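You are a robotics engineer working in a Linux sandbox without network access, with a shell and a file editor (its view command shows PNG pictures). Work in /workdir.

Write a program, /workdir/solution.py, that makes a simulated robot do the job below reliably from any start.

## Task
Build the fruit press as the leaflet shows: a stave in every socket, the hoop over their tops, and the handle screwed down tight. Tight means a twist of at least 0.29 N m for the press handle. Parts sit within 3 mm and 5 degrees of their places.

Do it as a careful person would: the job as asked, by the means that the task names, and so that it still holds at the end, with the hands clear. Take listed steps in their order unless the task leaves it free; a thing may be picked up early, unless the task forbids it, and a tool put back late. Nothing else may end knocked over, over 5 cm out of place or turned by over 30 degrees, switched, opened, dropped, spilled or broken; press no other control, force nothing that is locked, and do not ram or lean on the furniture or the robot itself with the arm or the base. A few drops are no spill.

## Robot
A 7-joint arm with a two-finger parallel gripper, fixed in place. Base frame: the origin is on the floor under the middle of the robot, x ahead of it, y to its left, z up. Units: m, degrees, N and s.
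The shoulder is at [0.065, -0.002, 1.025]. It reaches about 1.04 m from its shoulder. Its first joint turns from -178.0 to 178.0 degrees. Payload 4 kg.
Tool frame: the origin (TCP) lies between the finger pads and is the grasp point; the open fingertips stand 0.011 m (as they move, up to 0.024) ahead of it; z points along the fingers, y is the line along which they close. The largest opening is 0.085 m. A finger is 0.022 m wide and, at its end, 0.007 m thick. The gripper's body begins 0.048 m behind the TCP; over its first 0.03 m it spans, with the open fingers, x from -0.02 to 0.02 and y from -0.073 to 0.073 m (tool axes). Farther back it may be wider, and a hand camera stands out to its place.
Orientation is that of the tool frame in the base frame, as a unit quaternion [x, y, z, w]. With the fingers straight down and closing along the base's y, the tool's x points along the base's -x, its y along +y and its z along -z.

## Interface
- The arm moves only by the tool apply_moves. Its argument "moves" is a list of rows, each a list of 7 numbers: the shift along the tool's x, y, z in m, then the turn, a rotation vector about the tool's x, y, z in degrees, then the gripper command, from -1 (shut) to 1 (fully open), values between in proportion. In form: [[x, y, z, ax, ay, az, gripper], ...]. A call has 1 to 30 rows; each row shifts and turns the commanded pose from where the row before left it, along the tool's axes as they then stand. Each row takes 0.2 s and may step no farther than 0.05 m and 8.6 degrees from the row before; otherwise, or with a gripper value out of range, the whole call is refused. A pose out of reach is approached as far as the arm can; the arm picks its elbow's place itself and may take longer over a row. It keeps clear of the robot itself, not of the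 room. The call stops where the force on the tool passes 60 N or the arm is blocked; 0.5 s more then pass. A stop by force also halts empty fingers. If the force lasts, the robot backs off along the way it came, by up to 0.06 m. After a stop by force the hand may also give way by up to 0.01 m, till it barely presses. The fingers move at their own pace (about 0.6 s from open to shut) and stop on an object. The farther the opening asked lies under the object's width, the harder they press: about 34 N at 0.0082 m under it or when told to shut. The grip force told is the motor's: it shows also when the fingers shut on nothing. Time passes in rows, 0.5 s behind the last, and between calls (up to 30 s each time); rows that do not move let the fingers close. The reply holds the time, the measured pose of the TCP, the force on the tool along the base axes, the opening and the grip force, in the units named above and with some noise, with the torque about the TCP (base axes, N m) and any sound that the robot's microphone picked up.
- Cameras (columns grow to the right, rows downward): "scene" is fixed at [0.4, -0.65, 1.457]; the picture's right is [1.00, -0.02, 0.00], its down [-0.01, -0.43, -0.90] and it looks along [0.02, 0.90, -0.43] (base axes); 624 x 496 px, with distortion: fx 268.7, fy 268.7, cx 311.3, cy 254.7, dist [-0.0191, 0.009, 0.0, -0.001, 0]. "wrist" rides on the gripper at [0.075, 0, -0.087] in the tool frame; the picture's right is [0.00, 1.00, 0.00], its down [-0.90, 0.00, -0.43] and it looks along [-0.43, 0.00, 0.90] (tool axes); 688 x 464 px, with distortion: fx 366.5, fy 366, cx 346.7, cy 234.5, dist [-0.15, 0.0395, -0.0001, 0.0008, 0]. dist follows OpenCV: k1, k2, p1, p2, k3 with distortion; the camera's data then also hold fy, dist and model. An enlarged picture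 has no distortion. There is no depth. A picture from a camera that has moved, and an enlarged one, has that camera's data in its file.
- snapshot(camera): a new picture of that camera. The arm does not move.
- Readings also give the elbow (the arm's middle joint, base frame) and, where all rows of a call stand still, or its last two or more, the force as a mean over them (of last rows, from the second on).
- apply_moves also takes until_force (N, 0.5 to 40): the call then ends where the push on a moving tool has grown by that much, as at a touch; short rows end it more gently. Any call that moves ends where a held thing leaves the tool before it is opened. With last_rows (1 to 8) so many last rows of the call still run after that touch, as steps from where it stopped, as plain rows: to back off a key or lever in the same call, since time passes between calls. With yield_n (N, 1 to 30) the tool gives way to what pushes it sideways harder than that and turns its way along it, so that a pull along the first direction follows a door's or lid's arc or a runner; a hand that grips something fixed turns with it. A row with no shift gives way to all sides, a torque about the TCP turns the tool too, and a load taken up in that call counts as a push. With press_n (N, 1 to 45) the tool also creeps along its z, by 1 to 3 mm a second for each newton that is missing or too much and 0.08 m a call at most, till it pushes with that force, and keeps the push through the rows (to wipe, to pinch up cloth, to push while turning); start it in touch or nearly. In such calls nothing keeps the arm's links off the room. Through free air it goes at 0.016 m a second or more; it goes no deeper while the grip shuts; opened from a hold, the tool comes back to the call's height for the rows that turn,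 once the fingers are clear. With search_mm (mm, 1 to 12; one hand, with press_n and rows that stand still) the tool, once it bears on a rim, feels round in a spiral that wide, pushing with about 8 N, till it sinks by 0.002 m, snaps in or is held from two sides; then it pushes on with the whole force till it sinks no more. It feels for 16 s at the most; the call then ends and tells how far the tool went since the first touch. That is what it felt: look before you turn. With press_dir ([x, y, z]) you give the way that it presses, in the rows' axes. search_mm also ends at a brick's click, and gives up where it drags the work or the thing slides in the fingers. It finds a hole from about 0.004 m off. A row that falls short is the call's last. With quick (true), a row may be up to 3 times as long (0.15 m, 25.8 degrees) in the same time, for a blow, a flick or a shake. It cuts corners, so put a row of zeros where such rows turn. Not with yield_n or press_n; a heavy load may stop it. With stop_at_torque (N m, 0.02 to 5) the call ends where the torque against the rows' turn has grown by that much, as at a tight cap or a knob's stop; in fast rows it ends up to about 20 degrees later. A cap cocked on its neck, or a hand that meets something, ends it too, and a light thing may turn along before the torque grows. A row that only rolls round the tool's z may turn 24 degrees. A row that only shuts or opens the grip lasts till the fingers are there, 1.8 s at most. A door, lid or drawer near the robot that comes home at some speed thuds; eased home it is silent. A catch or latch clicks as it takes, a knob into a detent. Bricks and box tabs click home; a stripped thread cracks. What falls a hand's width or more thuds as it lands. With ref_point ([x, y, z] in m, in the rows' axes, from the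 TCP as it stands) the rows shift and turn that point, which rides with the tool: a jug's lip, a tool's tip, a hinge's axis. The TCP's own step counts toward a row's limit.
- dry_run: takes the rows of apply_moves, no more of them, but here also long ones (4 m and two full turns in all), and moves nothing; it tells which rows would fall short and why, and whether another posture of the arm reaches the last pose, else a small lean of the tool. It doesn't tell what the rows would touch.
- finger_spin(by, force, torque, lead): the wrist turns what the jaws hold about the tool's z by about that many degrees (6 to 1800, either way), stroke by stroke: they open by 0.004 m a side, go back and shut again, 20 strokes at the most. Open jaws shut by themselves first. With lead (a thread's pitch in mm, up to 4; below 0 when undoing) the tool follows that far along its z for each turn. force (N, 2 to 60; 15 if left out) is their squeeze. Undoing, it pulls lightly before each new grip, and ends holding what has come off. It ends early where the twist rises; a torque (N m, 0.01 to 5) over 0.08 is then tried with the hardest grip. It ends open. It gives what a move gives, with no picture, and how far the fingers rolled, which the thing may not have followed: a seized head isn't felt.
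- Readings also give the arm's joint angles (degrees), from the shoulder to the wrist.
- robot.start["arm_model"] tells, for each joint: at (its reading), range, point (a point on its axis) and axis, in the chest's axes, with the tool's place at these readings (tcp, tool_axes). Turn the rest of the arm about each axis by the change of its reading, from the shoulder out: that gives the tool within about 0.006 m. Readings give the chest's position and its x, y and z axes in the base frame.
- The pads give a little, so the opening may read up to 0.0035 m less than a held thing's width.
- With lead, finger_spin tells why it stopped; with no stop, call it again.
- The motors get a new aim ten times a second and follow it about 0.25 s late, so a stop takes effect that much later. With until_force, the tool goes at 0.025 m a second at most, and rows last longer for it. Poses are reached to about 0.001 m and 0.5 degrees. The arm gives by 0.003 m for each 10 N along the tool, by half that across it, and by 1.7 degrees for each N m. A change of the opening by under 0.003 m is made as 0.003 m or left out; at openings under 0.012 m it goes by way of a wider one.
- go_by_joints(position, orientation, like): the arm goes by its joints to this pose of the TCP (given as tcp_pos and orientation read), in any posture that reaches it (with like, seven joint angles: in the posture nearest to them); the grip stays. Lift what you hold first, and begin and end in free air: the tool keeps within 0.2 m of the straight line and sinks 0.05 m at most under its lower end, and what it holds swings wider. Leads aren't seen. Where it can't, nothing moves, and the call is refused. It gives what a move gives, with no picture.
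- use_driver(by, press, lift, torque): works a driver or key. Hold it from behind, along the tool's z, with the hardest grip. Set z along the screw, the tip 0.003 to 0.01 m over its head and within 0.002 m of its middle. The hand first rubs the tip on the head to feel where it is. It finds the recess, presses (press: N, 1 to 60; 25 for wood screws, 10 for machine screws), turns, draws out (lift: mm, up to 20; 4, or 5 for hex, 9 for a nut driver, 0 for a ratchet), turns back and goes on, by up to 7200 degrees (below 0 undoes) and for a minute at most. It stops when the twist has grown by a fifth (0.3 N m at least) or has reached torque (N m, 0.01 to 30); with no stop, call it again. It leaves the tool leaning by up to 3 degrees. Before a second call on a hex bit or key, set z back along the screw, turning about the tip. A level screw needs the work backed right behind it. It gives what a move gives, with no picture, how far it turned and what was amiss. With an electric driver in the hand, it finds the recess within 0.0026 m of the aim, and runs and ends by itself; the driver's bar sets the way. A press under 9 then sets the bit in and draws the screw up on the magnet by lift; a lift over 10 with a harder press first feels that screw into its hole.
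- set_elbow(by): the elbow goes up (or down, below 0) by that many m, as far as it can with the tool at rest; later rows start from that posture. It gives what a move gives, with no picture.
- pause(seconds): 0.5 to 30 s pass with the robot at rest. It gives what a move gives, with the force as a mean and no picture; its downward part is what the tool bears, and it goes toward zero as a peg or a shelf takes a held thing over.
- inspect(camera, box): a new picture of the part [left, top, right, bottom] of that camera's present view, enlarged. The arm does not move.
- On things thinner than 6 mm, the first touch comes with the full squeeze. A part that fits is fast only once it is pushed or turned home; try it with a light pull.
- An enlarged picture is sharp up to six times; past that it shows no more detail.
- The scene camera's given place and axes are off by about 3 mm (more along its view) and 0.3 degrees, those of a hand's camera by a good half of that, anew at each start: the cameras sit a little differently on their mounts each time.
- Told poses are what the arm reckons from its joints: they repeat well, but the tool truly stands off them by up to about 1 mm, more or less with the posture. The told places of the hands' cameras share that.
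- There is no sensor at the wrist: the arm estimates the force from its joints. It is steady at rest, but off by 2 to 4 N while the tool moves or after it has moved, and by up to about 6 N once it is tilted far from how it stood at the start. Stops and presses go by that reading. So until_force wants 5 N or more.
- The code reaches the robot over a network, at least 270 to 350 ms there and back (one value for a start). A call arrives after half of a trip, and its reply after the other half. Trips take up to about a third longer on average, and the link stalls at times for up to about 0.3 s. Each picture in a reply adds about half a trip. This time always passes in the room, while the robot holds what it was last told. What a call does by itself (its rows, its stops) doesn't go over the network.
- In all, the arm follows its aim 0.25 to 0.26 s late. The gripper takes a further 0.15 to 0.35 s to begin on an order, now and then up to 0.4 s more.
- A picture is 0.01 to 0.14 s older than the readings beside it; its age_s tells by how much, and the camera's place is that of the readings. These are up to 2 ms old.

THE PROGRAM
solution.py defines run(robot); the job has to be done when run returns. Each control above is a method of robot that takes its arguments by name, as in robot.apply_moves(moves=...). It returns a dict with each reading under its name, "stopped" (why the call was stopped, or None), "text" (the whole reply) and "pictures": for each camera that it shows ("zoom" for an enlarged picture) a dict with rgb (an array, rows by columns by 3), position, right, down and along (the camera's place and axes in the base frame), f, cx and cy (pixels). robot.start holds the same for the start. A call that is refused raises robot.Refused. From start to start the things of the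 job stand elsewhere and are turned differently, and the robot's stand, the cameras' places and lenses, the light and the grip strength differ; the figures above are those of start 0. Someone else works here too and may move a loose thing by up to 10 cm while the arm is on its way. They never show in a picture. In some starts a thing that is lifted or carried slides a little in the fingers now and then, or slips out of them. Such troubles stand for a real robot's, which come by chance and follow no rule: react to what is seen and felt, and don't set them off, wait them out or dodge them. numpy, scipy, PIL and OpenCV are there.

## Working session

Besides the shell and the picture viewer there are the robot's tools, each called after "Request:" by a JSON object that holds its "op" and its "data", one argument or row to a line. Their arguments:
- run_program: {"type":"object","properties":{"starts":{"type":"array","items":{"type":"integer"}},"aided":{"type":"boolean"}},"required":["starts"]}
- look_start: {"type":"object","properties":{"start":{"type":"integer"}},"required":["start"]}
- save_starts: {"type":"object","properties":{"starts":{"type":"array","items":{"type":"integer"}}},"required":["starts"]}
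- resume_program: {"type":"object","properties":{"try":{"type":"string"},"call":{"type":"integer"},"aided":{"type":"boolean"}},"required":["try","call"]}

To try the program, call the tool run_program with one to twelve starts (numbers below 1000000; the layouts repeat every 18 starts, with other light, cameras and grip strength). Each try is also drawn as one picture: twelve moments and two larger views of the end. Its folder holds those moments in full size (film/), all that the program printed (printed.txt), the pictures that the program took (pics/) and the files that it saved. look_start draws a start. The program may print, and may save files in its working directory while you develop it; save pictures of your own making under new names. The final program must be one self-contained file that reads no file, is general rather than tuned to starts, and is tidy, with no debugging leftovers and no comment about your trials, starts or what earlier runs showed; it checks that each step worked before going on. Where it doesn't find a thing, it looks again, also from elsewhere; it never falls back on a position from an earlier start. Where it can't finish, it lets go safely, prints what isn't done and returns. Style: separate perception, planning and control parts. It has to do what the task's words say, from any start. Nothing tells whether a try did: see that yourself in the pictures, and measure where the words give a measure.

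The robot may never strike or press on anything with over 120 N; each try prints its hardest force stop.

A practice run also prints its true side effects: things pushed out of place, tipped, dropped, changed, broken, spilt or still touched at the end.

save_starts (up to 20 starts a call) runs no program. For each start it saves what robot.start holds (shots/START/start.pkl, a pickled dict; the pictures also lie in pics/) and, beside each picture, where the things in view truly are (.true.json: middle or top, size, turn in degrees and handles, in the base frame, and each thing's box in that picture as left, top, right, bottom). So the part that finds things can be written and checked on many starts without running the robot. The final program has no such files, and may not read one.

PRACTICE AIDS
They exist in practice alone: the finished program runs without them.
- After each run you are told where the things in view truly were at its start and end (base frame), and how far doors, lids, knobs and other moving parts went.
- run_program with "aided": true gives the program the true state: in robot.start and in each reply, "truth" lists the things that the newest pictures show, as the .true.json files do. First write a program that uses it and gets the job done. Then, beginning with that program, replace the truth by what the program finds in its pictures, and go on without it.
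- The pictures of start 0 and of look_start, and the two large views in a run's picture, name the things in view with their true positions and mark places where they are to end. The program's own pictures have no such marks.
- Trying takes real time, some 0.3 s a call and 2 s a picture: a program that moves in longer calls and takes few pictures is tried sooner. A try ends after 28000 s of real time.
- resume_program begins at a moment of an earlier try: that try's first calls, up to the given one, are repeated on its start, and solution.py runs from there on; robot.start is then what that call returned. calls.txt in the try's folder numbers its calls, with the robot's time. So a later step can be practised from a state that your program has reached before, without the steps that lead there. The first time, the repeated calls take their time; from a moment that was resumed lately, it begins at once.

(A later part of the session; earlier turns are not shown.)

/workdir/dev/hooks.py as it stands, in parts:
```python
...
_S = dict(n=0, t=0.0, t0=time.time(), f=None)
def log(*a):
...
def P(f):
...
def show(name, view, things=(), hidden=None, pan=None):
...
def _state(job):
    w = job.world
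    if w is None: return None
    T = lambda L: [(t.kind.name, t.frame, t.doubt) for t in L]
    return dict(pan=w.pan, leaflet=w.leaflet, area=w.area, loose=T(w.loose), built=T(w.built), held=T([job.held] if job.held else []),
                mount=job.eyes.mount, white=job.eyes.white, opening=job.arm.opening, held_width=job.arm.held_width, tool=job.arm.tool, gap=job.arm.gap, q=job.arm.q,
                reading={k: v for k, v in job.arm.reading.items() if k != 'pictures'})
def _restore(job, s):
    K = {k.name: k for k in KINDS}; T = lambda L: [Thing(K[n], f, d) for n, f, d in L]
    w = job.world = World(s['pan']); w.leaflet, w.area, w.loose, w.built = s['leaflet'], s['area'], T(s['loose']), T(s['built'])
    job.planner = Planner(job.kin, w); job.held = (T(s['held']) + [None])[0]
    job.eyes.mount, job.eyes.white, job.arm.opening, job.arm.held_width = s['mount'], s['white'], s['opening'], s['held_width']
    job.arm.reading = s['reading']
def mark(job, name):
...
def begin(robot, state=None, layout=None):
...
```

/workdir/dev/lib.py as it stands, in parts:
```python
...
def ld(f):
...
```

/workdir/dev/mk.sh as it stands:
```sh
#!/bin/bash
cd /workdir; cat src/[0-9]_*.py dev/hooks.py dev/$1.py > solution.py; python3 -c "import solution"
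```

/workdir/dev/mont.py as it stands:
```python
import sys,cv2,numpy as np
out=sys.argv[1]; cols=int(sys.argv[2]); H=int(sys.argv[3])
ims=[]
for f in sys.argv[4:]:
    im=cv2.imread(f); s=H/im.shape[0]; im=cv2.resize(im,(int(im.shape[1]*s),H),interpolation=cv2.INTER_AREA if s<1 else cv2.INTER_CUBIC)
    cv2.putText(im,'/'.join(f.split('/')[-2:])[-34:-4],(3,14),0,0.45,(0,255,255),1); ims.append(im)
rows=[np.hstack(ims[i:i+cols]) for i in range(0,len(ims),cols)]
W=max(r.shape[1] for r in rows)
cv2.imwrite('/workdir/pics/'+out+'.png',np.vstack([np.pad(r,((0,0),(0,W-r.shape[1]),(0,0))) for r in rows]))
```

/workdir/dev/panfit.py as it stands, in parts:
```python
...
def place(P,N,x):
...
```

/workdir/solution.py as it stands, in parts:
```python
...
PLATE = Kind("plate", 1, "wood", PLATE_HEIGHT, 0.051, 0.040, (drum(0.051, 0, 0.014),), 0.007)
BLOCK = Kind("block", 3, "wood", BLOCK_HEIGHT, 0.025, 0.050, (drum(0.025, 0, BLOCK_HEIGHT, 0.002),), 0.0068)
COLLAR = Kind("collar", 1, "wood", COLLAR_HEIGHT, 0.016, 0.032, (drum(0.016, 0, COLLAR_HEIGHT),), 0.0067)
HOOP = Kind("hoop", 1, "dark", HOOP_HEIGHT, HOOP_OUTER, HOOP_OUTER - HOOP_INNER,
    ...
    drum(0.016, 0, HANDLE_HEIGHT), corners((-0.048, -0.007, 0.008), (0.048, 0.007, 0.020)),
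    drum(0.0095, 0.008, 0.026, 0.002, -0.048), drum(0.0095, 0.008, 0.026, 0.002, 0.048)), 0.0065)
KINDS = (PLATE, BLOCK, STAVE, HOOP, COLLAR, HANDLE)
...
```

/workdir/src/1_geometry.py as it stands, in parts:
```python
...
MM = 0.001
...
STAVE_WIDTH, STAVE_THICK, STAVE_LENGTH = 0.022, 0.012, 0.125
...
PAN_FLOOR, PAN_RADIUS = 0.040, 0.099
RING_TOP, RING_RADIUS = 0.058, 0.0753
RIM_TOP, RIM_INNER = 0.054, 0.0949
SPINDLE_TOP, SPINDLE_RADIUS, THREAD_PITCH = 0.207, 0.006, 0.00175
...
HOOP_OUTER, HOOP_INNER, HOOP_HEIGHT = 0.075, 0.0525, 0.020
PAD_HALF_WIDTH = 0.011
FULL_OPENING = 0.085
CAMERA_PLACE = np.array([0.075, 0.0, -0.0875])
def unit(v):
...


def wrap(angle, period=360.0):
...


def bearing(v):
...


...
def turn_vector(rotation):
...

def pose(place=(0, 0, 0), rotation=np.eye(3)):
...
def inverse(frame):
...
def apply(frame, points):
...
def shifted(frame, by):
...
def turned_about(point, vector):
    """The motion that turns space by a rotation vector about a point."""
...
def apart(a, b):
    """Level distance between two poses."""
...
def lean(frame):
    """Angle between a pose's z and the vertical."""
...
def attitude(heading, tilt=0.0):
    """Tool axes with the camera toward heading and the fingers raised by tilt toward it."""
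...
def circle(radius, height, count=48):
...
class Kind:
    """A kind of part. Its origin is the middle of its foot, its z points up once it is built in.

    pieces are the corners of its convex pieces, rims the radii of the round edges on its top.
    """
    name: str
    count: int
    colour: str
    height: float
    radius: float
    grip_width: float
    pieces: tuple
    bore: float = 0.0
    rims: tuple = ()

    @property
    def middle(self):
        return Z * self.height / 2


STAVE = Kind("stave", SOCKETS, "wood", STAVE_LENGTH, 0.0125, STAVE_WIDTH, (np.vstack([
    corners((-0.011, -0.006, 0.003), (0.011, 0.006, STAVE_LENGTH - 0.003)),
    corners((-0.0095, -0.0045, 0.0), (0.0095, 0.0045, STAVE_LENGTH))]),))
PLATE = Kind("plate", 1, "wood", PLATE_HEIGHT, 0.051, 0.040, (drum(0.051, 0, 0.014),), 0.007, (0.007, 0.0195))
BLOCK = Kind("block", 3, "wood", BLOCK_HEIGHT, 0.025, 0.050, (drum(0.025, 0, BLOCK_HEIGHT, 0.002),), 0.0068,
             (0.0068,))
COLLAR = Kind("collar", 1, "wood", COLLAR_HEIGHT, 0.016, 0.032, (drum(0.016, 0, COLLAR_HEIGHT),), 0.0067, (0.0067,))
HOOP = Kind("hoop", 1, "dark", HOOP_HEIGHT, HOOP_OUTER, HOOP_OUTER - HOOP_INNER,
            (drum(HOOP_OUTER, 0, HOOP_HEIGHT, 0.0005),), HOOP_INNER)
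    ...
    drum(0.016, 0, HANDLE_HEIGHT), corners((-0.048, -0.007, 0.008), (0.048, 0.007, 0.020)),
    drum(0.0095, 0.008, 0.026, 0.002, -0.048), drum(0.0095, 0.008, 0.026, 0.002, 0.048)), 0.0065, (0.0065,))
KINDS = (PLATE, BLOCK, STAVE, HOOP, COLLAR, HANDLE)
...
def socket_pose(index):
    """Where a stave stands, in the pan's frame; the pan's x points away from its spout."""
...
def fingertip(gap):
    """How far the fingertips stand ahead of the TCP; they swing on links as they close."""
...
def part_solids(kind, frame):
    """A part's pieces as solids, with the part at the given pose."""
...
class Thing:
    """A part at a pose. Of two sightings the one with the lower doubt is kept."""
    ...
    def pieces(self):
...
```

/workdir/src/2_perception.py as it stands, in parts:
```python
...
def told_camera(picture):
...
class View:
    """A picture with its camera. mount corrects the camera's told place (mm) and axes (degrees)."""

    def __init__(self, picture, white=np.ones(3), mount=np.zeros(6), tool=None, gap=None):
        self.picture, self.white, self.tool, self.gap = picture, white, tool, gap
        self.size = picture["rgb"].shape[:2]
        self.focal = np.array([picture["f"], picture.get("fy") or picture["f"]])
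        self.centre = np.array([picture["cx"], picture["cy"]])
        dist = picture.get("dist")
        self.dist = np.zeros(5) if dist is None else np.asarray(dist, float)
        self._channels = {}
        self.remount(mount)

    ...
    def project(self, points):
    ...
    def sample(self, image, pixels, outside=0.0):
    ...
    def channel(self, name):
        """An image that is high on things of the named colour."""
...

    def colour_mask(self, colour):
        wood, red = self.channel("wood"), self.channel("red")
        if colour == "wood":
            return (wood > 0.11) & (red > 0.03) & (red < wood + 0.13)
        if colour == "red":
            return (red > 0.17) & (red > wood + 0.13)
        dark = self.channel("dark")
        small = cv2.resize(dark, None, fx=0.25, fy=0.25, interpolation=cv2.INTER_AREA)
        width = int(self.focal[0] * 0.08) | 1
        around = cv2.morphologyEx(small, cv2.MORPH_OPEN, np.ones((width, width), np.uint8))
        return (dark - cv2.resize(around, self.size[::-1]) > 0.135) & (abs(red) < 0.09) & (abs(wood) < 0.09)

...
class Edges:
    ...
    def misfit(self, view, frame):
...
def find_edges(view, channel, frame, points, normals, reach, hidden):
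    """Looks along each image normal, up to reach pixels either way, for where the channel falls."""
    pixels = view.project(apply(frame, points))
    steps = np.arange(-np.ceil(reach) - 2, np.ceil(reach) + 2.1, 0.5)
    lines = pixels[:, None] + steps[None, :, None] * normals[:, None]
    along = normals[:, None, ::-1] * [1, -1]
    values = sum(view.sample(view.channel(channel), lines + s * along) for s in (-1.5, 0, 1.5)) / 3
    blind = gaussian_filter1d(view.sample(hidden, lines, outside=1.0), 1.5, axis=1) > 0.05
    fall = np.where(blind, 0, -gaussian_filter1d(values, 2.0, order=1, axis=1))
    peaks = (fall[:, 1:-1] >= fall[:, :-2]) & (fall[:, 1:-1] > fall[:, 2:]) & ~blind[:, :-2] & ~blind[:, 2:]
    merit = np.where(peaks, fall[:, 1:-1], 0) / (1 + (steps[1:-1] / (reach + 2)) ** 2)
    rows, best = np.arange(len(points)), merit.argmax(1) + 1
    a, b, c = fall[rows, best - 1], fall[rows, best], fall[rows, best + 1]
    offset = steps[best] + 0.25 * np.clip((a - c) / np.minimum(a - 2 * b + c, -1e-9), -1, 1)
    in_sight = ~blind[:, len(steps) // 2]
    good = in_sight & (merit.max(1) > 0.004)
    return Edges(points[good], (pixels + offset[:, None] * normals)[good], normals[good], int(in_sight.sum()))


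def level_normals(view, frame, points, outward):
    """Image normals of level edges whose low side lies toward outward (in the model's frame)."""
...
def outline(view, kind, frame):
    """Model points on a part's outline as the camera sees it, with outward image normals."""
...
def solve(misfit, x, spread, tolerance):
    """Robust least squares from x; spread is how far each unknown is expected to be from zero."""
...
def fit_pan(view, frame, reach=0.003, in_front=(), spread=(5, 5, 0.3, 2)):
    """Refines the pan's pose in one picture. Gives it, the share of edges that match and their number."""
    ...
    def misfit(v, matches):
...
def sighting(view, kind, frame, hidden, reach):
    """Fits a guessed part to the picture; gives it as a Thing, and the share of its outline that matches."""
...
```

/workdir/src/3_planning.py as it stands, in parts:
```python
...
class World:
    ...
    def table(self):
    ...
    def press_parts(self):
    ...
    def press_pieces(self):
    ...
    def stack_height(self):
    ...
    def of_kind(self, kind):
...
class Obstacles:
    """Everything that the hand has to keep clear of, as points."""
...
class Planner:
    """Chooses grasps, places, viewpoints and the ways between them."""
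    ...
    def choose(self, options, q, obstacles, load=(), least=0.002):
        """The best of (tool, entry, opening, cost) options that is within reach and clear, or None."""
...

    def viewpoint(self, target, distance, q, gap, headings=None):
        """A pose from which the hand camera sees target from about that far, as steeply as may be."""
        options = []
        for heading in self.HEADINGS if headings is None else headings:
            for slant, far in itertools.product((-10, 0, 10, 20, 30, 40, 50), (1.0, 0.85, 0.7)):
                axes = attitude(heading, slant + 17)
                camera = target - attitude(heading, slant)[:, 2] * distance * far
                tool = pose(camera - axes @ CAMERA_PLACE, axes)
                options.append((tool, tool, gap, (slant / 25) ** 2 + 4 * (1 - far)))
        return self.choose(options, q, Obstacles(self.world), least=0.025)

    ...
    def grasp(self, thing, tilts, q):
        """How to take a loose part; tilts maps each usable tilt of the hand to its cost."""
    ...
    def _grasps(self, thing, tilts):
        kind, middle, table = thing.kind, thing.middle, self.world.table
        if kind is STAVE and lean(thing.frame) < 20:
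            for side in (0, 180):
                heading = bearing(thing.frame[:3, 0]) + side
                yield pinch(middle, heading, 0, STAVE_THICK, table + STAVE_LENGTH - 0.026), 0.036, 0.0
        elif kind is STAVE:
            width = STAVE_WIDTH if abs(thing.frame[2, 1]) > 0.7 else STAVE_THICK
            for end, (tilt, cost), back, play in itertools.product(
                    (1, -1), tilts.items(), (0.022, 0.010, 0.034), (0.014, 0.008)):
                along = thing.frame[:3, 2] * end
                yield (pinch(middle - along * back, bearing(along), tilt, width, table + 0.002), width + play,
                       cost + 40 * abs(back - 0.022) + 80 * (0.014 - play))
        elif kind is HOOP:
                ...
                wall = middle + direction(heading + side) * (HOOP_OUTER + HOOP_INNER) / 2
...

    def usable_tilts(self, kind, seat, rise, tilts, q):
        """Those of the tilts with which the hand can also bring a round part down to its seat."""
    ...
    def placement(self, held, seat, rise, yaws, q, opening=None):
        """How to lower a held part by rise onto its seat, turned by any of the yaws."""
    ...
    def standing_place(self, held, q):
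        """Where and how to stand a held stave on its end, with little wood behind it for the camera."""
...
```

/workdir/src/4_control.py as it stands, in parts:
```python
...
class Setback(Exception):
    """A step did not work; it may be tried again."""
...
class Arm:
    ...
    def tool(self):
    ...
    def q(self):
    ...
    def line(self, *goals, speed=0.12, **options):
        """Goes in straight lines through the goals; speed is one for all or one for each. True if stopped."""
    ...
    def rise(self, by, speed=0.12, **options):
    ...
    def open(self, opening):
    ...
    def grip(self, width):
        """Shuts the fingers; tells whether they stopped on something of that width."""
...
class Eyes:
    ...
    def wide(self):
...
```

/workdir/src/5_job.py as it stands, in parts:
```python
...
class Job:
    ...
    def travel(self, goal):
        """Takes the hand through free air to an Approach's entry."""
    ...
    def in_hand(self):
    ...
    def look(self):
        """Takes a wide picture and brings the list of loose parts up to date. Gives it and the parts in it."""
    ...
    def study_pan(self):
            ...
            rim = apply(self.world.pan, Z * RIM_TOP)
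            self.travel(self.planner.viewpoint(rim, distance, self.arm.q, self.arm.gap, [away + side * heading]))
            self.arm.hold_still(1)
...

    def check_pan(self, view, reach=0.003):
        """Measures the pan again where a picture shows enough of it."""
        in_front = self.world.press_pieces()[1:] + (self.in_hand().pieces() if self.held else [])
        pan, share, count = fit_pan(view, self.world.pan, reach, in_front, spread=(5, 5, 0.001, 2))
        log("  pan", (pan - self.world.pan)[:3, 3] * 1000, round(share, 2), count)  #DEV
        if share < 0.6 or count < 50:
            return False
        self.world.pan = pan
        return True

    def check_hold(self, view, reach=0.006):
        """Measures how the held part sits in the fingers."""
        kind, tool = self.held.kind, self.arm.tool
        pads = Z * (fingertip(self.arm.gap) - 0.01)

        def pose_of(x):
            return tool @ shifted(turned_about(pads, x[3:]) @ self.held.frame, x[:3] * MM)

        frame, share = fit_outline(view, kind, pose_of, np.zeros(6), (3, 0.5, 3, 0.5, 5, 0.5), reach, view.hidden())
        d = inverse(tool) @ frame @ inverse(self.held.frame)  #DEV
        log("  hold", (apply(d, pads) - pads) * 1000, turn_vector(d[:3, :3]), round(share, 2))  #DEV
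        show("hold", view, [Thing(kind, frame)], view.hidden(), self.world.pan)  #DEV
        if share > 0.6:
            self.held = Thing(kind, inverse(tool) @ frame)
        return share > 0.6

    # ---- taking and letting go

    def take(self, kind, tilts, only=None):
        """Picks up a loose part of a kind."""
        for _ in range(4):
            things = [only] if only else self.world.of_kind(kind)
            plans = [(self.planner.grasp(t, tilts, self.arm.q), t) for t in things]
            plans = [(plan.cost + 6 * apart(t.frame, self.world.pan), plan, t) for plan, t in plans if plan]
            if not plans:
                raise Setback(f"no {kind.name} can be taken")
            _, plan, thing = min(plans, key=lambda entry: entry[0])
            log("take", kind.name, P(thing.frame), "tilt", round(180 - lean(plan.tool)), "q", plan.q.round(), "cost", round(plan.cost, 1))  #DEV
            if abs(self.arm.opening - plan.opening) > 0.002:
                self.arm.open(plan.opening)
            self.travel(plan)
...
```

View /workdir/pics/m.png

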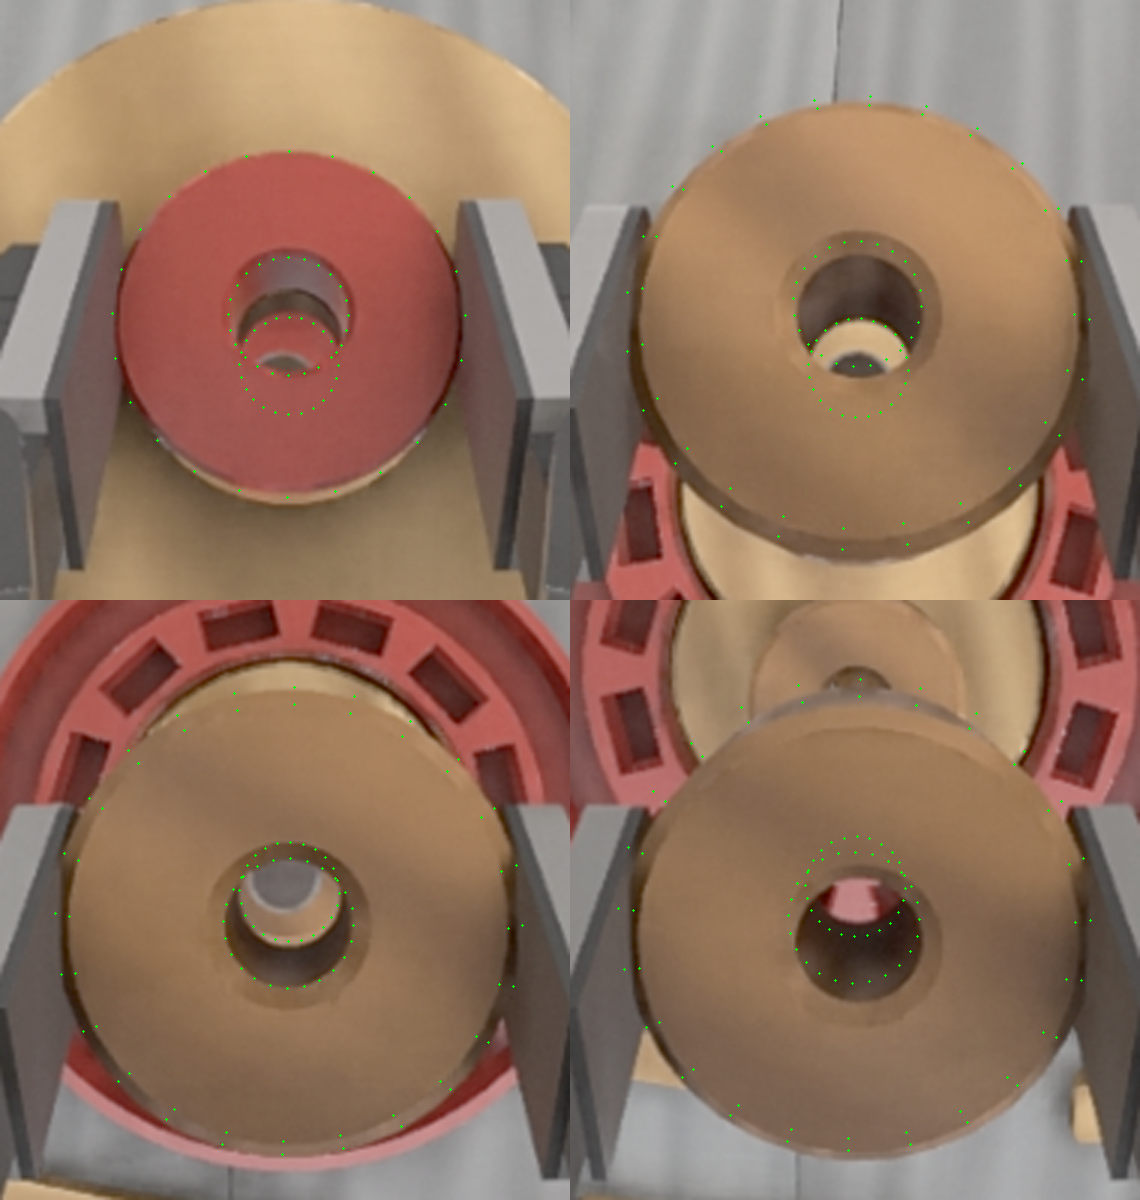

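```bash
cd /workdir && python3 - <<'EOF'
p='src/1_geometry.py'; s=open(p).read()
s=s.replace('''    rims: tuple = ()
''','')
s=s.replace('''    """A kind of part. Its origin is the middle of its foot, its z points up once it is built in.

    pieces are the corners of its convex pieces, rims the radii of the round edges on its top.
    """''','''    """A kind of part, made of convex pieces. Its origin is the middle of its foot; built in, its z points up."""''')
s=s.replace(''', 0.007, (0.007, 0.0195))''',''', 0.0068)''')
s=s.replace(''', 0.0068,
             (0.0068,))''',''', 0.0068)''')
s=s.replace(''', 0.0067, (0.0067,))''',''', 0.0067)''')
s=s.replace(''', 0.0065, (0.0065,))''',''', 0.0065)''')
s=s.replace('''PAD_HALF_WIDTH = 0.011''','''PLATE_HUB_RADIUS = 0.020
PAD_HALF_WIDTH = 0.011''')
open(p,'w').write(s)
p='src/2_perception.py'; s=open(p).read()
s=s.replace('''    """Looks along each image normal, up to reach pixels either way, for where the channel falls."""''','''    """Looks along each image normal, up to reach pixels either way, for where the channel falls.

    With no channel, any change of colour or brightness counts.
    """''')
s=s.replace('''    values = sum(view.sample(view.channel(channel), lines + s * along) for s in (-1.5, 0, 1.5)) / 3
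    blind = gaussian_filter1d(view.sample(hidden, lines, outside=1.0), 1.5, axis=1) > 0.05
    fall = np.where(blind, 0, -gaussian_filter1d(values, 2.0, order=1, axis=1))
''','''    values = [sum(view.sample(view.channel(name), lines + s * along) for s in (-1.5, 0, 1.5)) / 3
              for name in ([channel] if channel else View.COLOURS)]
    slopes = gaussian_filter1d(values, 2.0, order=1, axis=2)
    blind = gaussian_filter1d(view.sample(hidden, lines, outside=1.0), 1.5, axis=1) > 0.05
    fall = np.where(blind, 0, -slopes[0] if channel else np.linalg.norm(slopes, axis=0))
''')
s=s.replace('''    """A picture with its camera. mount corrects the camera's told place (mm) and axes (degrees)."""
''','''    """A picture with its camera. mount corrects the camera's told place (mm) and axes (degrees)."""
    COLOURS = ("wood", "red", "light")
''')
s=s.replace('''    def colour_mask(self, colour):''','''    def contrast(self, pixels, normals):
        """How sharply the picture changes along the normals, per pixel."""
        if self._slopes is None:
            self._slopes = [np.gradient(cv2.GaussianBlur(self.channel(name), (0, 0), 1.0)) for name in self.COLOURS]
        return np.linalg.norm([self.sample(across, pixels) * normals[..., 0] + self.sample(down, pixels) * normals[..., 1]
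                               for down, across in self._slopes], axis=0)

    def colour_mask(self, colour):''')
s=s.replace('''        self._channels = {}
''','''        self._channels, self._slopes = {}, None
''')
s+='''
# ------------------------------------------------------------------ the part in the hand

def sharp_edges(view, kind, frame):
    """A part's outline and the visible edges within it, with their image normals."""
    eye = apply(inverse(frame), view.place)
    rays = circle(1.0, 0.0, 60)
    points, outward = np.zeros((0, 3)), np.zeros((0, 3))
    if 0 < kind.bore < 0.01:
        bevel = 0.002 if kind is BLOCK else 0.001
        top, bottom = rays * kind.bore + Z * (kind.height - bevel), rays * kind.bore + Z * bevel
        passing = bottom + (eye - bottom) * (top[0, 2] - bevel) / (eye[2] - bevel)
        through = np.linalg.norm(passing[:, :2], axis=1) < kind.bore - 0.001
        points, outward = np.vstack([top, bottom[through]]), np.vstack([rays, rays[through]])
    if kind is PLATE:
        points = np.vstack([points, rays * (PLATE_HUB_RADIUS - 0.0005) + Z * (kind.height - 0.0005)])
        outward = np.vstack([outward, rays])
    border, normals = outline(view, kind, frame)
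    return np.vstack([border, points]), np.vstack([normals, level_normals(view, frame, points, outward)])


def fit_hold(view, held, in_front=()):
    """The held part's pose in the tool frame, and the share of its edges that match.

    It can only have slid over the pads or turned between them; the less of that, the likelier.
    """
    kind, hidden = held.kind, view.hidden(in_front)
    pads = Z * (fingertip(view.gap) - 0.01)

    def pose_of(x):
        return view.tool @ shifted(turned_about(pads, x[3:]) @ held.frame, x[:3] * MM)

    sight = unit(pads - CAMERA_PLACE)
    slides = np.array([np.cross(Y, sight) * across + sight * deep
                       for across in np.arange(-10, 10.1, 0.5) for deep in np.arange(-9, 9.1, 1.5)])
    best = (-np.inf, None)
    for angle in np.arange(-20, 20.1, 0.5 if kind is STAVE else 2.0):
        frame = pose_of(np.r_[0, 0, 0, 0, angle, 0])
        points, normals = sharp_edges(view, kind, frame)
        pixels = view.project(apply(frame, points) + (slides @ view.tool[:3, :3].T * MM)[:, None])
        weight = (1 - view.sample(hidden, pixels, outside=1.0)) * (0.25 + abs(normals[:, 1]))
        contrast = view.contrast(pixels, normals)
        score = (weight * contrast / (contrast + 0.012)).sum(1) / (weight.sum(1) + 3)
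        score -= 0.012 * np.sqrt(np.linalg.norm(slides, axis=1) + abs(angle))
        if score.max() > best[0]:
            best = score.max(), np.r_[slides[score.argmax()], 0, angle, 0]
    x = best[1]
    for pixels in (3.0, 2.0):
        edges = find_edges(view, None, pose_of(x), *sharp_edges(view, kind, pose_of(x)), pixels - 1, hidden)
        if len(edges.points) < 15:
            return held.frame, 0.0
        x = solve(lambda v: edges.misfit(view, pose_of(v)), x, (2, 0.5, 2, 0.5, 3, 0.5), pixels / 2)
    return inverse(view.tool) @ pose_of(x), (abs(edges.misfit(view, pose_of(x))) < 1.2).sum() / edges.sought

'''
open(p,'w').write(s)
EOF
cat >> dev/lib.py <<'EOF'
K={k.name:k for k in KINDS}
def vw(f):
    d=ld(f); s=d['state']
    return View(d,s['white'],s['mount'],told_camera(d)@s['carry'] if 'carry' in s else s['tool'],s['gap']),s
def dhold(a,b,gap):
    pads=Z*(fingertip(gap)-0.01); d=a@inverse(b); return np.r_[(apply(d,pads)-pads)*1000,turn_vector(d[:3,:3])]
EOF
sed -i "s/mount=job.eyes.mount, white/carry=rigid(np.median(job.eyes.tool_from_camera, 0)) if job.eyes.tool_from_camera else np.eye(4), aim=job.arm.aim, mount=job.eyes.mount, white/; s/    job.arm.reading = s\['reading'\]/    job.arm.reading = s['reading']; job.arm.aim = s.get('aim', s['tool']); job.eyes.tool_from_camera = [s['carry']] * 9 if 'carry' in s else []/" dev/hooks.py
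cat > dev/t.py <<'EOF'
exec(open('/workdir/dev/lib.py').read())
rng=np.random.default_rng(0)
for n in ('0037','0041','0059','0063','0079','0083'):
    v,s=vw(f'runs/006_start4/{n}.pkl')
    if n in('0037','0059','0079'): hf=s['held'][0][1]
    k=K[s['held'][0][0]]
    t=time.time(); f,sh=fit_hold(v,Thing(k,hf)); print(n,dhold(f,hf,s['gap']),round(sh,2),round(time.time()-t,2))
    for i in range(4):
        h2=shifted(turned_about(Z*0.012,Y*rng.uniform(-12,12))@hf,rng.uniform(-5,5,3)*[MM,0,MM])
        f,sh=fit_hold(v,Thing(k,h2)); print('      ',dhold(f,hf,s['gap']),round(sh,2))
EOF
python3 dev/t.py
```

```text
0037 [ 0.19  0.09  0.65 -0.04 -0.44 -0.07] 0.93 1.09
       [ 0.28  0.1   0.44 -0.03 -0.46 -0.07] 0.95
       [ 0.09  0.09  0.8  -0.05 -0.32 -0.07] 0.91
       [ 0.46  0.09  0.25 -0.05 -0.66 -0.07] 0.96
       [ 0.08  0.1   0.66 -0.03 -0.23 -0.06] 0.93
0041 [-0.14  0.24  0.56 -0.06 -0.26 -0.1 ] 0.93 1.03
       [-0.19  0.25  0.56 -0.06 -0.15 -0.09] 0.94
       [-0.16  0.23  0.64 -0.07 -0.32 -0.11] 0.94
       [-0.39  0.23  0.93 -0.08 -0.03 -0.11] 0.92
       [-0.12  0.25  0.51 -0.06 -0.25 -0.1 ] 0.93
0059 [-0.48  0.2  -0.77 -0.03  0.56 -0.04] 0.98 0.67
       [-0.41  0.2  -0.84 -0.02  0.42 -0.03] 0.98
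       [-0.41  0.2  -0.85 -0.03  0.54 -0.03] 0.98
       [-0.48  0.2  -0.78 -0.03  0.59 -0.04] 0.98
       [-0.43  0.2  -0.8  -0.06  0.46 -0.04] 0.98
0063 [-0.54  0.17 -0.58 -0.02  0.63 -0.02] 0.98 0.67
       [-0.43  0.17 -0.69 -0.01  0.36 -0.01] 0.97
       [-0.56  0.17 -0.6  -0.01  0.79 -0.03] 0.98
       [-0.44  0.17 -0.72 -0.    0.59 -0.01] 0.98
       [-0.59  0.17 -0.52 -0.02  0.6  -0.02] 0.98
0079 [-0.11 -0.02 -0.28 -0.07 -0.58 -0.05] 0.92 0.67
       [-0.17 -0.02 -0.19 -0.08 -0.73 -0.05] 0.92
       [-0.27 -0.03 -0.07 -0.08 -0.72 -0.05] 0.92
       [ 0.   -0.02 -0.41 -0.08 -0.59 -0.05] 0.92
       [ 3.33 -0.07 -3.82  0.04  8.6   0.02] 0.67
0083 [-1.99  0.48 -0.35  0.03  8.46  0.01] 0.97 0.72
       [-2.08  0.48 -0.27  0.01  8.62  0.01] 0.98
       [-1.99  0.48 -0.33  0.    8.38  0.04] 0.98
       [-3.04  0.47  0.83 -0.04  4.81  0.02] 0.82
       [-1.84  0.46 -0.44 -0.01  8.1   0.04] 0.93
```

```bash
cd /workdir && python3 - <<'EOF'
p='src/2_perception.py'; s=open(p).read()
i=s.index("    sight = unit(pads - CAMERA_PLACE)")
s=s[:i]+'''    def refined(x):
        for pixels in (3.0, 2.0):
            edges = find_edges(view, None, pose_of(x), *sharp_edges(view, kind, pose_of(x)), pixels - 1, hidden)
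            if len(edges.points) < 15:
                return x, 0.0
            x = solve(lambda v: edges.misfit(view, pose_of(v)), x, (2, 0.5, 2, 0.5, 3, 0.5), pixels / 2)
        points, normals = sharp_edges(view, kind, pose_of(x))
        sought = telling(view.project(apply(pose_of(x), points)), normals).sum()
        return x, telling(edges.pixels, edges.normals)[abs(edges.misfit(view, pose_of(x))) < 1.2].sum() / sought

    def telling(pixels, normals):
        return (1 - view.sample(hidden, pixels, outside=1.0)) * (0.25 + abs(normals[:, 1]))

    fits = [refined(np.zeros(6))]
    if fits[0][1] < 0.85:
        sight = unit(pads - CAMERA_PLACE)
        slides = np.array([np.cross(Y, sight) * across + sight * deep
                           for across in np.arange(-10, 10.1, 0.5) for deep in np.arange(-9, 9.1, 1.5)])
        starts = []
        for angle in np.arange(-20, 20.1, 0.5 if kind is STAVE else 2.0):
            frame = pose_of(np.r_[0, 0, 0, 0, angle, 0])
            points, normals = sharp_edges(view, kind, frame)
            pixels = view.project(apply(frame, points) + (slides @ view.tool[:3, :3].T * MM)[:, None])
            weight, contrast = telling(pixels, normals), view.contrast(pixels, normals)
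            score = (weight * contrast / (contrast + 0.012)).sum(1) / (weight.sum(1) + 3)
            starts.append((score.max(), np.r_[slides[score.argmax()], 0, angle, 0]))
        fits += [refined(x) for _, x in sorted(starts, key=lambda start: -start[0])[:6]]
    x, share = max(fits, key=lambda fit: fit[1] - 0.03 * np.sqrt(abs(fit[0]).sum()))
    return inverse(view.tool) @ pose_of(x), share


'''
open(p,'w').write(s)

p='src/5_job.py'; s=open(p).read()
i=s.index("    def check_pan(self, view")
s=s[:i]+'''    def check_pan(self, view, reach=0.003):
        """Measures the pan again, if a picture shows enough of it near its known place."""
        in_front = self.world.press_pieces()[1:] + (self.in_hand().pieces() if self.held else [])
        pan, share, count = fit_pan(view, self.world.pan, reach, in_front, spread=(5, 5, 0.001, 2))
        log("  pan", (pan - self.world.pan)[:3, 3] * 1000, round(wrap(bearing(pan[:3, 0]) - bearing(self.world.pan[:3, 0])), 2), round(share, 2), count)  #DEV
        if share < 0.6 or count < 50:
            return False
        self.world.pan = pan
        return True

    def locate_pan(self):
        """Looks at the pan from a little way off, and finds it anew if it has moved."""
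        self.travel(self.planner.viewpoint(apply(self.world.pan, Z * RIM_TOP), 0.42, self.arm.q, self.arm.gap, self.held))
        view = self.eyes.wide()
        show("pan", view, (), None, self.world.pan)  #DEV
        if not self.check_pan(view):
            raise Setback("the pan is not where it was")

    def check_hold(self, view):
        """Measures how the held part sits in the fingers."""
        frame, share = fit_hold(view, self.held)
        pads, d = Z * (fingertip(self.arm.gap) - 0.01), frame @ inverse(self.held.frame)  #DEV
        log("  hold", (apply(d, pads) - pads) * 1000, turn_vector(d[:3, :3]), round(share, 2))  #DEV
        show("hold", view, [Thing(self.held.kind, view.tool @ frame)], None, self.world.pan)  #DEV
        if share > 0.6:
            self.held = Thing(self.held.kind, frame)
        return share > 0.6

    # ---- taking, bringing and letting go

    def take(self, kind, tilts, only=None):
        """Picks up a loose part of a kind."""
        for _ in range(4):
            things = [only] if only else self.world.of_kind(kind)
            plans = [(self.planner.grasp(t, tilts, self.arm.q), t) for t in things]
            plans = [(plan.cost + 6 * apart(t.frame, self.world.pan), plan, t) for plan, t in plans if plan]
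            if not plans:
                raise Setback(f"no {kind.name} can be taken")
            _, plan, thing = min(plans, key=lambda entry: entry[0])
            log("take", kind.name, P(thing.frame), "tilt", round(180 - lean(plan.tool)), "q", plan.q.round(), "cost", round(plan.cost, 1))  #DEV
            if abs(self.arm.opening - plan.opening) > 0.002:
                self.arm.open(plan.opening)
            self.travel(plan)
            view, _ = self.look()
            seen, share = sighting(view, kind, thing.frame, view.hidden(), 0.006)
            log("  seen", (seen.middle - thing.middle) * 1000, turn_vector(seen.frame[:3, :3] @ thing.frame[:3, :3].T)[2].round(1), round(share, 2))  #DEV
            show("seen", view, [seen], view.hidden())  #DEV
            if share < 0.55:
                continue
            tool = seen.frame @ inverse(thing.frame) @ plan.tool
            above = shifted(tool, plan.entry[:3, 3] - plan.tool[:3, 3])
            stopped = self.arm.line(shifted(above, -Z * 0.02), tool, speed=0.025, until_force=10)
            width = STAVE_THICK if kind is STAVE and abs(tool[:3, 1] @ seen.frame[:3, 1]) > 0.7 else kind.grip_width
            if not stopped and self.arm.grip(width):
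                frame = inverse(self.arm.aim) @ seen.frame
                if kind is not HOOP:
                    frame = shifted(frame, -Y * apply(frame, kind.middle)[1])
                self.held = Thing(kind, frame)
                self.world.loose = [t for t in self.world.loose
                                    if t.kind is not kind or np.linalg.norm(t.middle - seen.middle) > 0.015]
                self.arm.rise(0.04)
                return
            self.arm.open(plan.opening)
            self.arm.line(above)
        raise Setback(f"the {kind.name} could not be taken")

    def bring(self, seat, rise, yaws, opening=None):
        """Carries the held part to rise above a seat (in the pan's frame), and checks pan and hold there.

        Gives the seat, turned by that of the yaws which was chosen, and the opening to let go with.
        """
        for located in (False, True):
            plan = self.planner.placement(self.held, self.world.pan @ seat, rise, yaws, self.arm.q, opening)
            self.travel(plan)
            log("bring", self.held.kind.name, "q", plan.q.round(), "cost", round(plan.cost, 1))  #DEV
            chosen = inverse(self.world.pan) @ plan.tool @ self.held.frame
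            view = self.eyes.wide()
            self.check_hold(view)
            if self.check_pan(view) or located:
                return chosen, plan.opening
            self.locate_pan()

    def release(self, opening):
        self.arm.open(opening)
        self.held = None

    def tool_for(self, frame):
        """The tool pose that brings the held part to a pose."""
        return frame @ inverse(self.held.frame)

    def over(self, seat, height):
        """The tool pose that holds the part at a height over its seat in the press."""
        return self.tool_for(shifted(self.world.pan @ seat, Z * height))

    def height_over(self, seat):
        return (self.in_hand().frame - self.world.pan @ seat)[2, 3]

    # ---- the steps

    def thread_on(self, kind):
        """Lowers a plate, block or collar down the spindle onto what is there."""
        seat = pose(Z * self.world.stack_height())
        top = SPINDLE_TOP - seat[2, 3]
        if self.held is None:
            tilts = {tilt: tilt / 40 for tilt in (0, 15, 30, 40, 50, 56, 62)}
            self.take(kind, self.planner.usable_tilts(kind, self.world.pan @ seat, top + 0.02, tilts, self.arm.q))
        seat, opening = self.bring(seat, top + 0.02, Planner.HEADINGS)
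        self.arm.line(*[self.over(seat, h) for h in (top + 0.005, top - 0.006, 0.004, -0.002)],
                      speed=(0.025, 0.01, 0.025, 0.008), until_force=8)
        log("  down", P(inverse(self.world.pan @ seat) @ self.in_hand().frame), self.arm.force)  #DEV
        if self.height_over(seat) > 0.004:
            raise Setback(f"the {kind.name} did not go down the spindle")
        self.release(opening)
        self.world.built.append(Thing(kind, seat))
        self.arm.line(self.arm.aim @ pose(-Z * 0.07))
        show("after", self.eyes.wide(), self.world.press_parts()[-1:], None, self.world.pan)  #DEV

    def stand_stave(self):
        """Takes a lying stave and stands it on its end on the table."""
        self.take(STAVE, {35: 0.0, 30: 0.1, 40: 0.1, 25: 0.4, 45: 0.3, 52: 0.8})
        if self.held.frame[0, 2] > 0:
            self.held = Thing(STAVE, self.held.frame @ turned_about(STAVE.middle, X * 180))
        plan = self.planner.standing_place(self.held, self.arm.q)
        self.travel(plan)
        spot = plan.tool @ self.held.frame
        log("stand", P(spot), "q", plan.q.round(), "cost", round(plan.cost, 1))  #DEV
        self.check_hold(self.eyes.wide())
        self.arm.line(*[self.tool_for(shifted(spot, Z * h)) for h in (0.006, -0.001)], speed=(0.025, 0.008), until_force=6)
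        log("  down", P(inverse(spot) @ self.in_hand().frame), self.arm.force)  #DEV
        standing = Thing(STAVE, spot)
        self.release(plan.opening)
        self.arm.line(shifted(self.arm.aim @ pose(-Z * 0.04), Z * 0.04))
        self.world.loose.append(standing)
        show("stood", self.eyes.wide(), [standing])  #DEV
        return standing

    def set_stave(self, index):
        """Puts a stave into a socket."""
        self.take(STAVE, {0: 0.0}, only=self.stand_stave())
        depth = RING_TOP - PAN_FLOOR
        log("socket", index)  #DEV
        seat, opening = self.bring(socket_pose(index), depth + 0.012, (0, 180), STAVE_THICK + 0.01)
        self.arm.line(*[self.over(seat, h) for h in (depth + 0.004, -0.006)], speed=(0.025, 0.01), until_force=10)
        log("  down", P(inverse(self.world.pan @ seat) @ self.in_hand().frame), self.arm.force)  #DEV
        if self.height_over(seat) > 0.008:
            raise Setback("the stave did not go into its socket")
        self.release(opening)
        self.world.built.append(Thing(STAVE, socket_pose(index)))
        self.arm.rise(0.04)
        show("after", self.eyes.wide(), self.world.press_parts()[-1:], None, self.world.pan)  #DEV

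    def socket_order(self):
        """The leaflet's two halves, the one away from the spout first, each from its far end on."""
        order = []
        for half in ([9, 10, 11, 0, 1, 2], [3, 4, 5, 6, 7, 8]):
            source = np.mean([t.middle for t in self.world.of_kind(STAVE)], 0) + self.kin.shoulder
            ends = [np.linalg.norm(apply(self.world.pan, socket_pose(i)[:3, 3]) - source / 2) for i in half]
            order += half if ends[0] > ends[-1] else half[::-1]
        return order


'''
s=s.replace("self.arm.gap, [away + side * heading]))","self.arm.gap, None, [away + side * heading]))")
open(p,'w').write(s)
p='src/3_planning.py'; s=open(p).read()
s=s.replace('''    def viewpoint(self, target, distance, q, gap, headings=None):
        """A pose from which the hand camera sees target from about that far, as steeply as may be."""
''','''    def viewpoint(self, target, distance, q, gap, held=None, headings=None):
        """A pose from which the hand camera sees target, past what is held, from about that far and steeply."""
''')
s=s.replace("axes = attitude(heading, slant + 17)","axes = attitude(heading, slant + (7 if held else 17))")
s=s.replace("        return self.choose(options, q, Obstacles(self.world), least=0.025)","        return self.choose(options, q, Obstacles(self.world), part_solids(held.kind, held.frame) if held else (), 0.025)")
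open(p,'w').write(s)
EOF
python3 dev/t.py | grep -A4 -E "^00(79|83)"; dev/mk.sh x1
```

```text
0079 [-0.11 -0.02 -0.28 -0.07 -0.58 -0.05] 0.91 0.01
       [-0.17 -0.02 -0.19 -0.08 -0.73 -0.05] 0.91
       [-0.3  -0.02 -0.03 -0.09 -0.71 -0.03] 0.96
       [ 0.   -0.02 -0.41 -0.08 -0.59 -0.05] 0.91
       [-0.01 -0.02 -0.4  -0.07 -0.49 -0.05] 0.92
0083 [-1.99  0.48 -0.35  0.03  8.46  0.01] 0.97 0.68
       [-2.08  0.48 -0.27  0.01  8.62  0.01] 0.97
       [-1.99  0.48 -0.33  0.    8.38  0.04] 0.97
       [-1.93  0.47 -0.37  0.    8.19  0.04] 0.93
       [-1.84  0.46 -0.44 -0.01  8.1   0.04] 0.91
```

Request:
{"op": "run_program", "data": {
  "starts": [4],
  "aided": true
}}

```text
start 4: the program ran to its end; ended at 223 s after 111 calls; force stops 0; side effects: fp stave7 is still touched; picture: runs/008_start4/film.png
truly, at the start (base frame, m): fruit press pan middle [0.614, 0.024, 0.843], turned -90.0 degrees; pressing plate middle [0.637, -0.193, 0.755], turned -103.0 degrees; pressing block middle [0.464, -0.169, 0.758], turned -100.0 degrees; pressing block middle [0.539, -0.347, 0.758], turned 173.0 degrees; pressing block middle [0.625, -0.352, 0.758], turned 137.0 degrees; thrust collar middle [0.456, -0.252, 0.746], turned -62.0 degrees; oak stave middle [0.486, 0.178, 0.746], turned -90.0 degrees; oak stave middle [0.455, 0.232, 0.746], turned -95.0 degrees; oak stave middle [0.473, 0.282, 0.746], turned -93.0 degrees; oak stave middle [0.458, 0.339, 0.746], turned -94.0 degrees; oak stave middle [0.449, 0.398, 0.746], turned -91.0 degrees; oak stave middle [0.535, 0.508, 0.746], turned -71.0 degrees; oak stave middle [0.671, 0.163, 0.746], turned -98.0 degrees; oak stave middle [0.662, 0.239, 0.746], turned -95.0 degrees; oak stave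 middle [0.628, 0.294, 0.746], turned -94.0 degrees; oak stave middle [0.617, 0.347, 0.746], turned -93.0 degrees
truly, at the end (base frame, m): fruit press pan middle [0.614, 0.024, 0.843], turned -90.0 degrees; pressing plate middle [0.626, 0.025, 0.795], turned -74.0 degrees; pressing block middle [0.626, 0.025, 0.828], turned -37.0 degrees; pressing block middle [0.625, 0.025, 0.9], turned -160.0 degrees; pressing block middle [0.626, 0.024, 0.864], turned 153.0 degrees; thrust collar middle [0.456, -0.252, 0.746], turned -62.0 degrees; oak stave middle [0.486, 0.178, 0.746], turned -90.0 degrees; oak stave middle [0.455, 0.232, 0.746], turned -95.0 degrees; oak stave middle [0.473, 0.282, 0.746], turned -93.0 degrees; oak stave middle [0.458, 0.339, 0.746], turned -94.0 degrees; oak stave middle [0.449, 0.398, 0.746], turned -91.0 degrees; oak stave middle [0.535, 0.508, 0.746], turned -71.0 degrees; oak stave middle [0.671, 0.163, 0.746], turned -98.0 degrees; oak stave middle [0.534, -0.131, 0.843], turned 14.0 degrees; oak stave middle [0.628, 0.294, 0.746], turned -94.0 degrees; oak stave middle [0.617, 0.347, 0.746], turned -93.0 degrees
real 235.19367837905884
```

```bash
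cd /workdir/runs/008_start4 && sed -n '7,$p' log.txt | cut -c1-200; python3 ../../dev/mont.py m 2 464 $(ls *seen.jpg | tail -1) $(ls *hold.jpg | tail -1)
```

```text
[27 45s] MARK survey
[27 45s] take plate [ 635.8 -192.3  739.6] yaw 120.1 lean 0.0 tilt 50 q [   2.   76.    0.   36.   41.   98. -127.] cost 2.0
[30 53s]   seen [0.18 0.44 0.  ] 0.0 0.95
[35 63s] bring plate q [  26.   51.    0.   55.   44.   98. -119.] cost 0.7
[36 63s]   hold [ 0.13 -0.    0.8 ] [-0.04 -0.35 -0.07] 0.9
[36 63s]   pan [0. 0. 0.] 0.0 0.0 0
[38 66s]   pan [-0.13 -0.08 -0.  ] -0.0 0.99 335
[39 70s] bring plate q [  26.   51.    0.   55.   44.   99. -119.] cost 0.5
[40 70s]   hold [-0.24  0.01  0.21] [-0.01  0.07 -0.04] 0.89
[40 70s]   pan [0. 0. 0.] 0.0 0.0 0
[42 81s]   down [-0.6 -0.  -0.4] yaw 0.0 lean 0.2 [ 0.5 -2.1  1.3]
[45 84s] MARK plate
[45 84s] take block [ 462.3 -168.8  739.6] yaw 175.8 lean 0.0 tilt 50 q [  -4.   61.    0.   67.   26.   96. -154.] cost 2.0
[50 94s]   seen [0.81 0.35 0.  ] 0.0 0.99
[55 106s] bring block q [  26.   48.    0.   61.   45.   94. -119.] cost 0.7
[56 106s]   hold [-1.02  0.23 -0.05] [-0.01  0.67 -0.01] 0.98
[56 106s]   pan [-0.04 -0.49 -0.  ] -0.05 0.98 85
[58 116s]   down [-0.2  0.5 -0.5] yaw -0.1 lean 0.1 [ 0.8 -1.2  1.6]
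[61 119s] MARK block0
[61 119s] take block [ 624.7 -352.3  739.6] yaw 73.4 lean 0.0 tilt 30 q [ -18.   58.    0.   59.   33.   65. -102.] cost 1.3
[65 126s]   seen [-0.46  0.41  0.  ] 0.0 1.0
[70 138s] bring block q [  18.   42.    0.   59.   29.   88. -110.] cost 1.6
[71 138s]   hold [-0.31  0.2   0.28] [-0.06 -0.61 -0.04] 0.93
[71 138s]   pan [ 0.26  0.03 -0.  ] 0.09 0.99 160
[73 146s]   down [ 0.1 -0.3  0.2] yaw -0.3 lean 0.0 [ 0.2 -1.4  2.8]
[76 149s] MARK block1
[76 149s] take block [ 538.  -346.9  739.6] yaw 123.3 lean 0.0 tilt 0 q [ -36.   49.    0.   71.   -0.   60. -114.] cost 0.6
[80 156s]   seen [0.2  0.68 0.  ] -0.0 0.82
[85 168s] bring block q [   2.   37.    0.   62.   -0.   81. -126.] cost 0.5
[86 168s]   hold [-0.63  0.29  0.12] [0.05 0.5  0.  ] 0.96
[86 168s]   pan [-0.29  0.49 -0.  ] -0.04 1.0 276
[87 174s]   down [ 0.3 -0.4  0. ] yaw 0.2 lean 0.1 [ 0.2 -0.9  2.6]
[90 177s] MARK block2
[90 177s] take stave [724.1 233.9 745.6] yaw -94.7 lean 90.0 tilt 35 q [  33.   45.    0.  102.   77.   21. -108.] cost 1.0
[94 186s]   seen [-0.53  0.28  0.  ] 0.0 0.7
[99 203s] stand [ 535.  -131.9  739.6] yaw 15.0 lean 0.0 q [ 18.  45.   0. 111.  71.  60.  28.] cost 1.7
[100 203s]   hold [-0.7   0.24  0.87] [-0.1   0.16  0.1 ] 0.98
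[101 206s]   down [ 0.2 -0.7  1.1] yaw -0.0 lean 0.2 [ 0.3 -3.3  2.4]
[104 209s] take stave [ 535.  -131.9  739.6] yaw 15.0 lean 0.0 tilt 0 q [-16.  31.   0.  88.  -0.  61.  31.] cost 0.6
[108 216s]   seen [-0.86  1.61  0.  ] -0.4 1.0
[111 223s] socket 9
[111 223s] SETBACK no pose within reach is clear
```

View /workdir/pics/m.png

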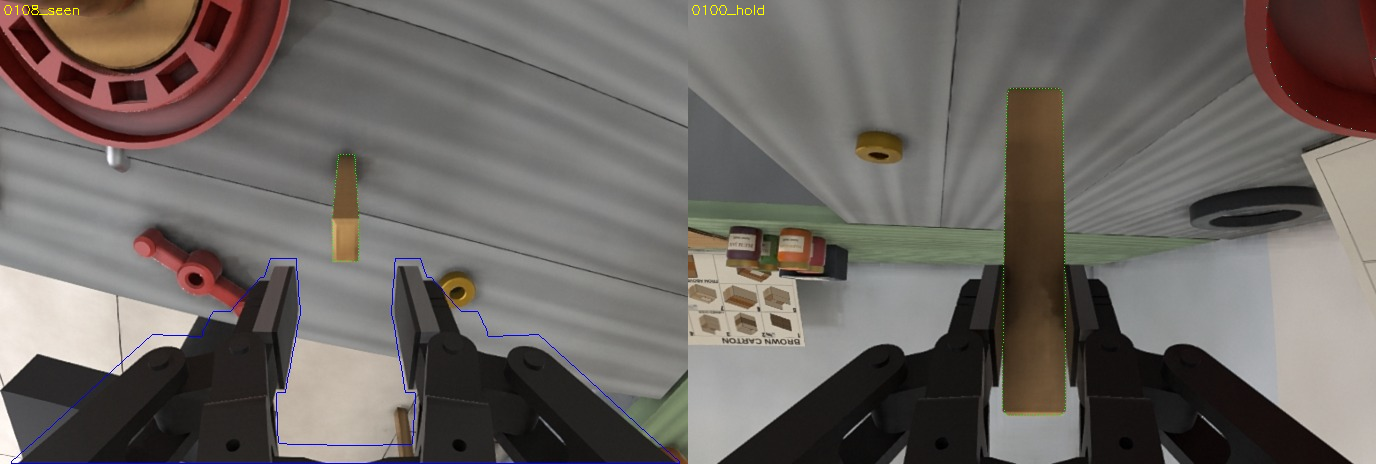

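```bash
cd /workdir && sed -i 's/table + STAVE_LENGTH - 0.026), 0.036, 0.0/table + STAVE_LENGTH - 0.017), 0.036, 0.0/' src/3_planning.py && cat > dev/x2.py <<'EOF'
def run(robot):
    job=begin(robot,'/workdir/runs/008_start4/state_block2.pkl',4)
    try:
        for n,i in enumerate(job.socket_order()): job.set_stave(i); mark(job,f'stave{n}')
    except Setback as e: log('SETBACK',e)
    print('real',time.time()-_S['t0'])
EOF
dev/mk.sh x2
```

```text
(no output)
```

Request:
{"op": "resume_program", "data": {
  "try": "008_start4",
  "call": 90,
  "aided": true
}}

```text
start 4: the program ran to its end; ended at 553 s after 173 calls; force stops 0; side effects: fp stave0 is still touched; picture: runs/009_start4/film.png
truly, at the start (base frame, m): fruit press pan middle [0.614, 0.024, 0.843], turned -90.0 degrees; pressing plate middle [0.637, -0.193, 0.755], turned -103.0 degrees; pressing block middle [0.464, -0.169, 0.758], turned -100.0 degrees; pressing block middle [0.539, -0.347, 0.758], turned 173.0 degrees; pressing block middle [0.625, -0.352, 0.758], turned 137.0 degrees; thrust collar middle [0.456, -0.252, 0.746], turned -62.0 degrees; oak stave middle [0.486, 0.178, 0.746], turned -90.0 degrees; oak stave middle [0.455, 0.232, 0.746], turned -95.0 degrees; oak stave middle [0.473, 0.282, 0.746], turned -93.0 degrees; oak stave middle [0.458, 0.339, 0.746], turned -94.0 degrees; oak stave middle [0.449, 0.398, 0.746], turned -91.0 degrees; oak stave middle [0.535, 0.508, 0.746], turned -71.0 degrees; oak stave middle [0.671, 0.163, 0.746], turned -98.0 degrees; oak stave middle [0.662, 0.239, 0.746], turned -95.0 degrees; oak stave middle [0.628, 0.294, 0.746], turned -94.0 degrees; oak stave middle [0.617, 0.347, 0.746], turned -93.0 degrees
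truly, at the end (base frame, m): fruit press pan middle [0.614, 0.024, 0.843], turned -90.0 degrees; pressing plate middle [0.626, 0.025, 0.795], turned -74.0 degrees; pressing block middle [0.626, 0.025, 0.828], turned -37.0 degrees; pressing block middle [0.625, 0.025, 0.9], turned -160.0 degrees; pressing block middle [0.626, 0.024, 0.864], turned 153.0 degrees; thrust collar middle [0.456, -0.252, 0.746], turned -62.0 degrees; oak stave middle [0.649, 0.087, 0.861], turned 165.0 degrees; oak stave middle [0.671, -0.021, 0.842], turned -135.0 degrees; oak stave middle [0.688, 0.007, 0.842], turned -105.0 degrees; oak stave middle [0.688, 0.041, 0.842], turned 105.0 degrees; oak stave middle [0.449, 0.398, 0.746], turned -91.0 degrees; oak stave middle [0.535, 0.508, 0.746], turned -71.0 degrees; oak stave middle [0.671, 0.163, 0.746], turned -98.0 degrees; oak stave middle [0.642, -0.038, 0.842], turned 15.0 degrees; oak stave middle [0.672, 0.069, 0.842], turned 135.0 degrees; oak stave middle [0.617, 0.347, 0.746], turned -93.0 degrees
real 601.6280443668365
```

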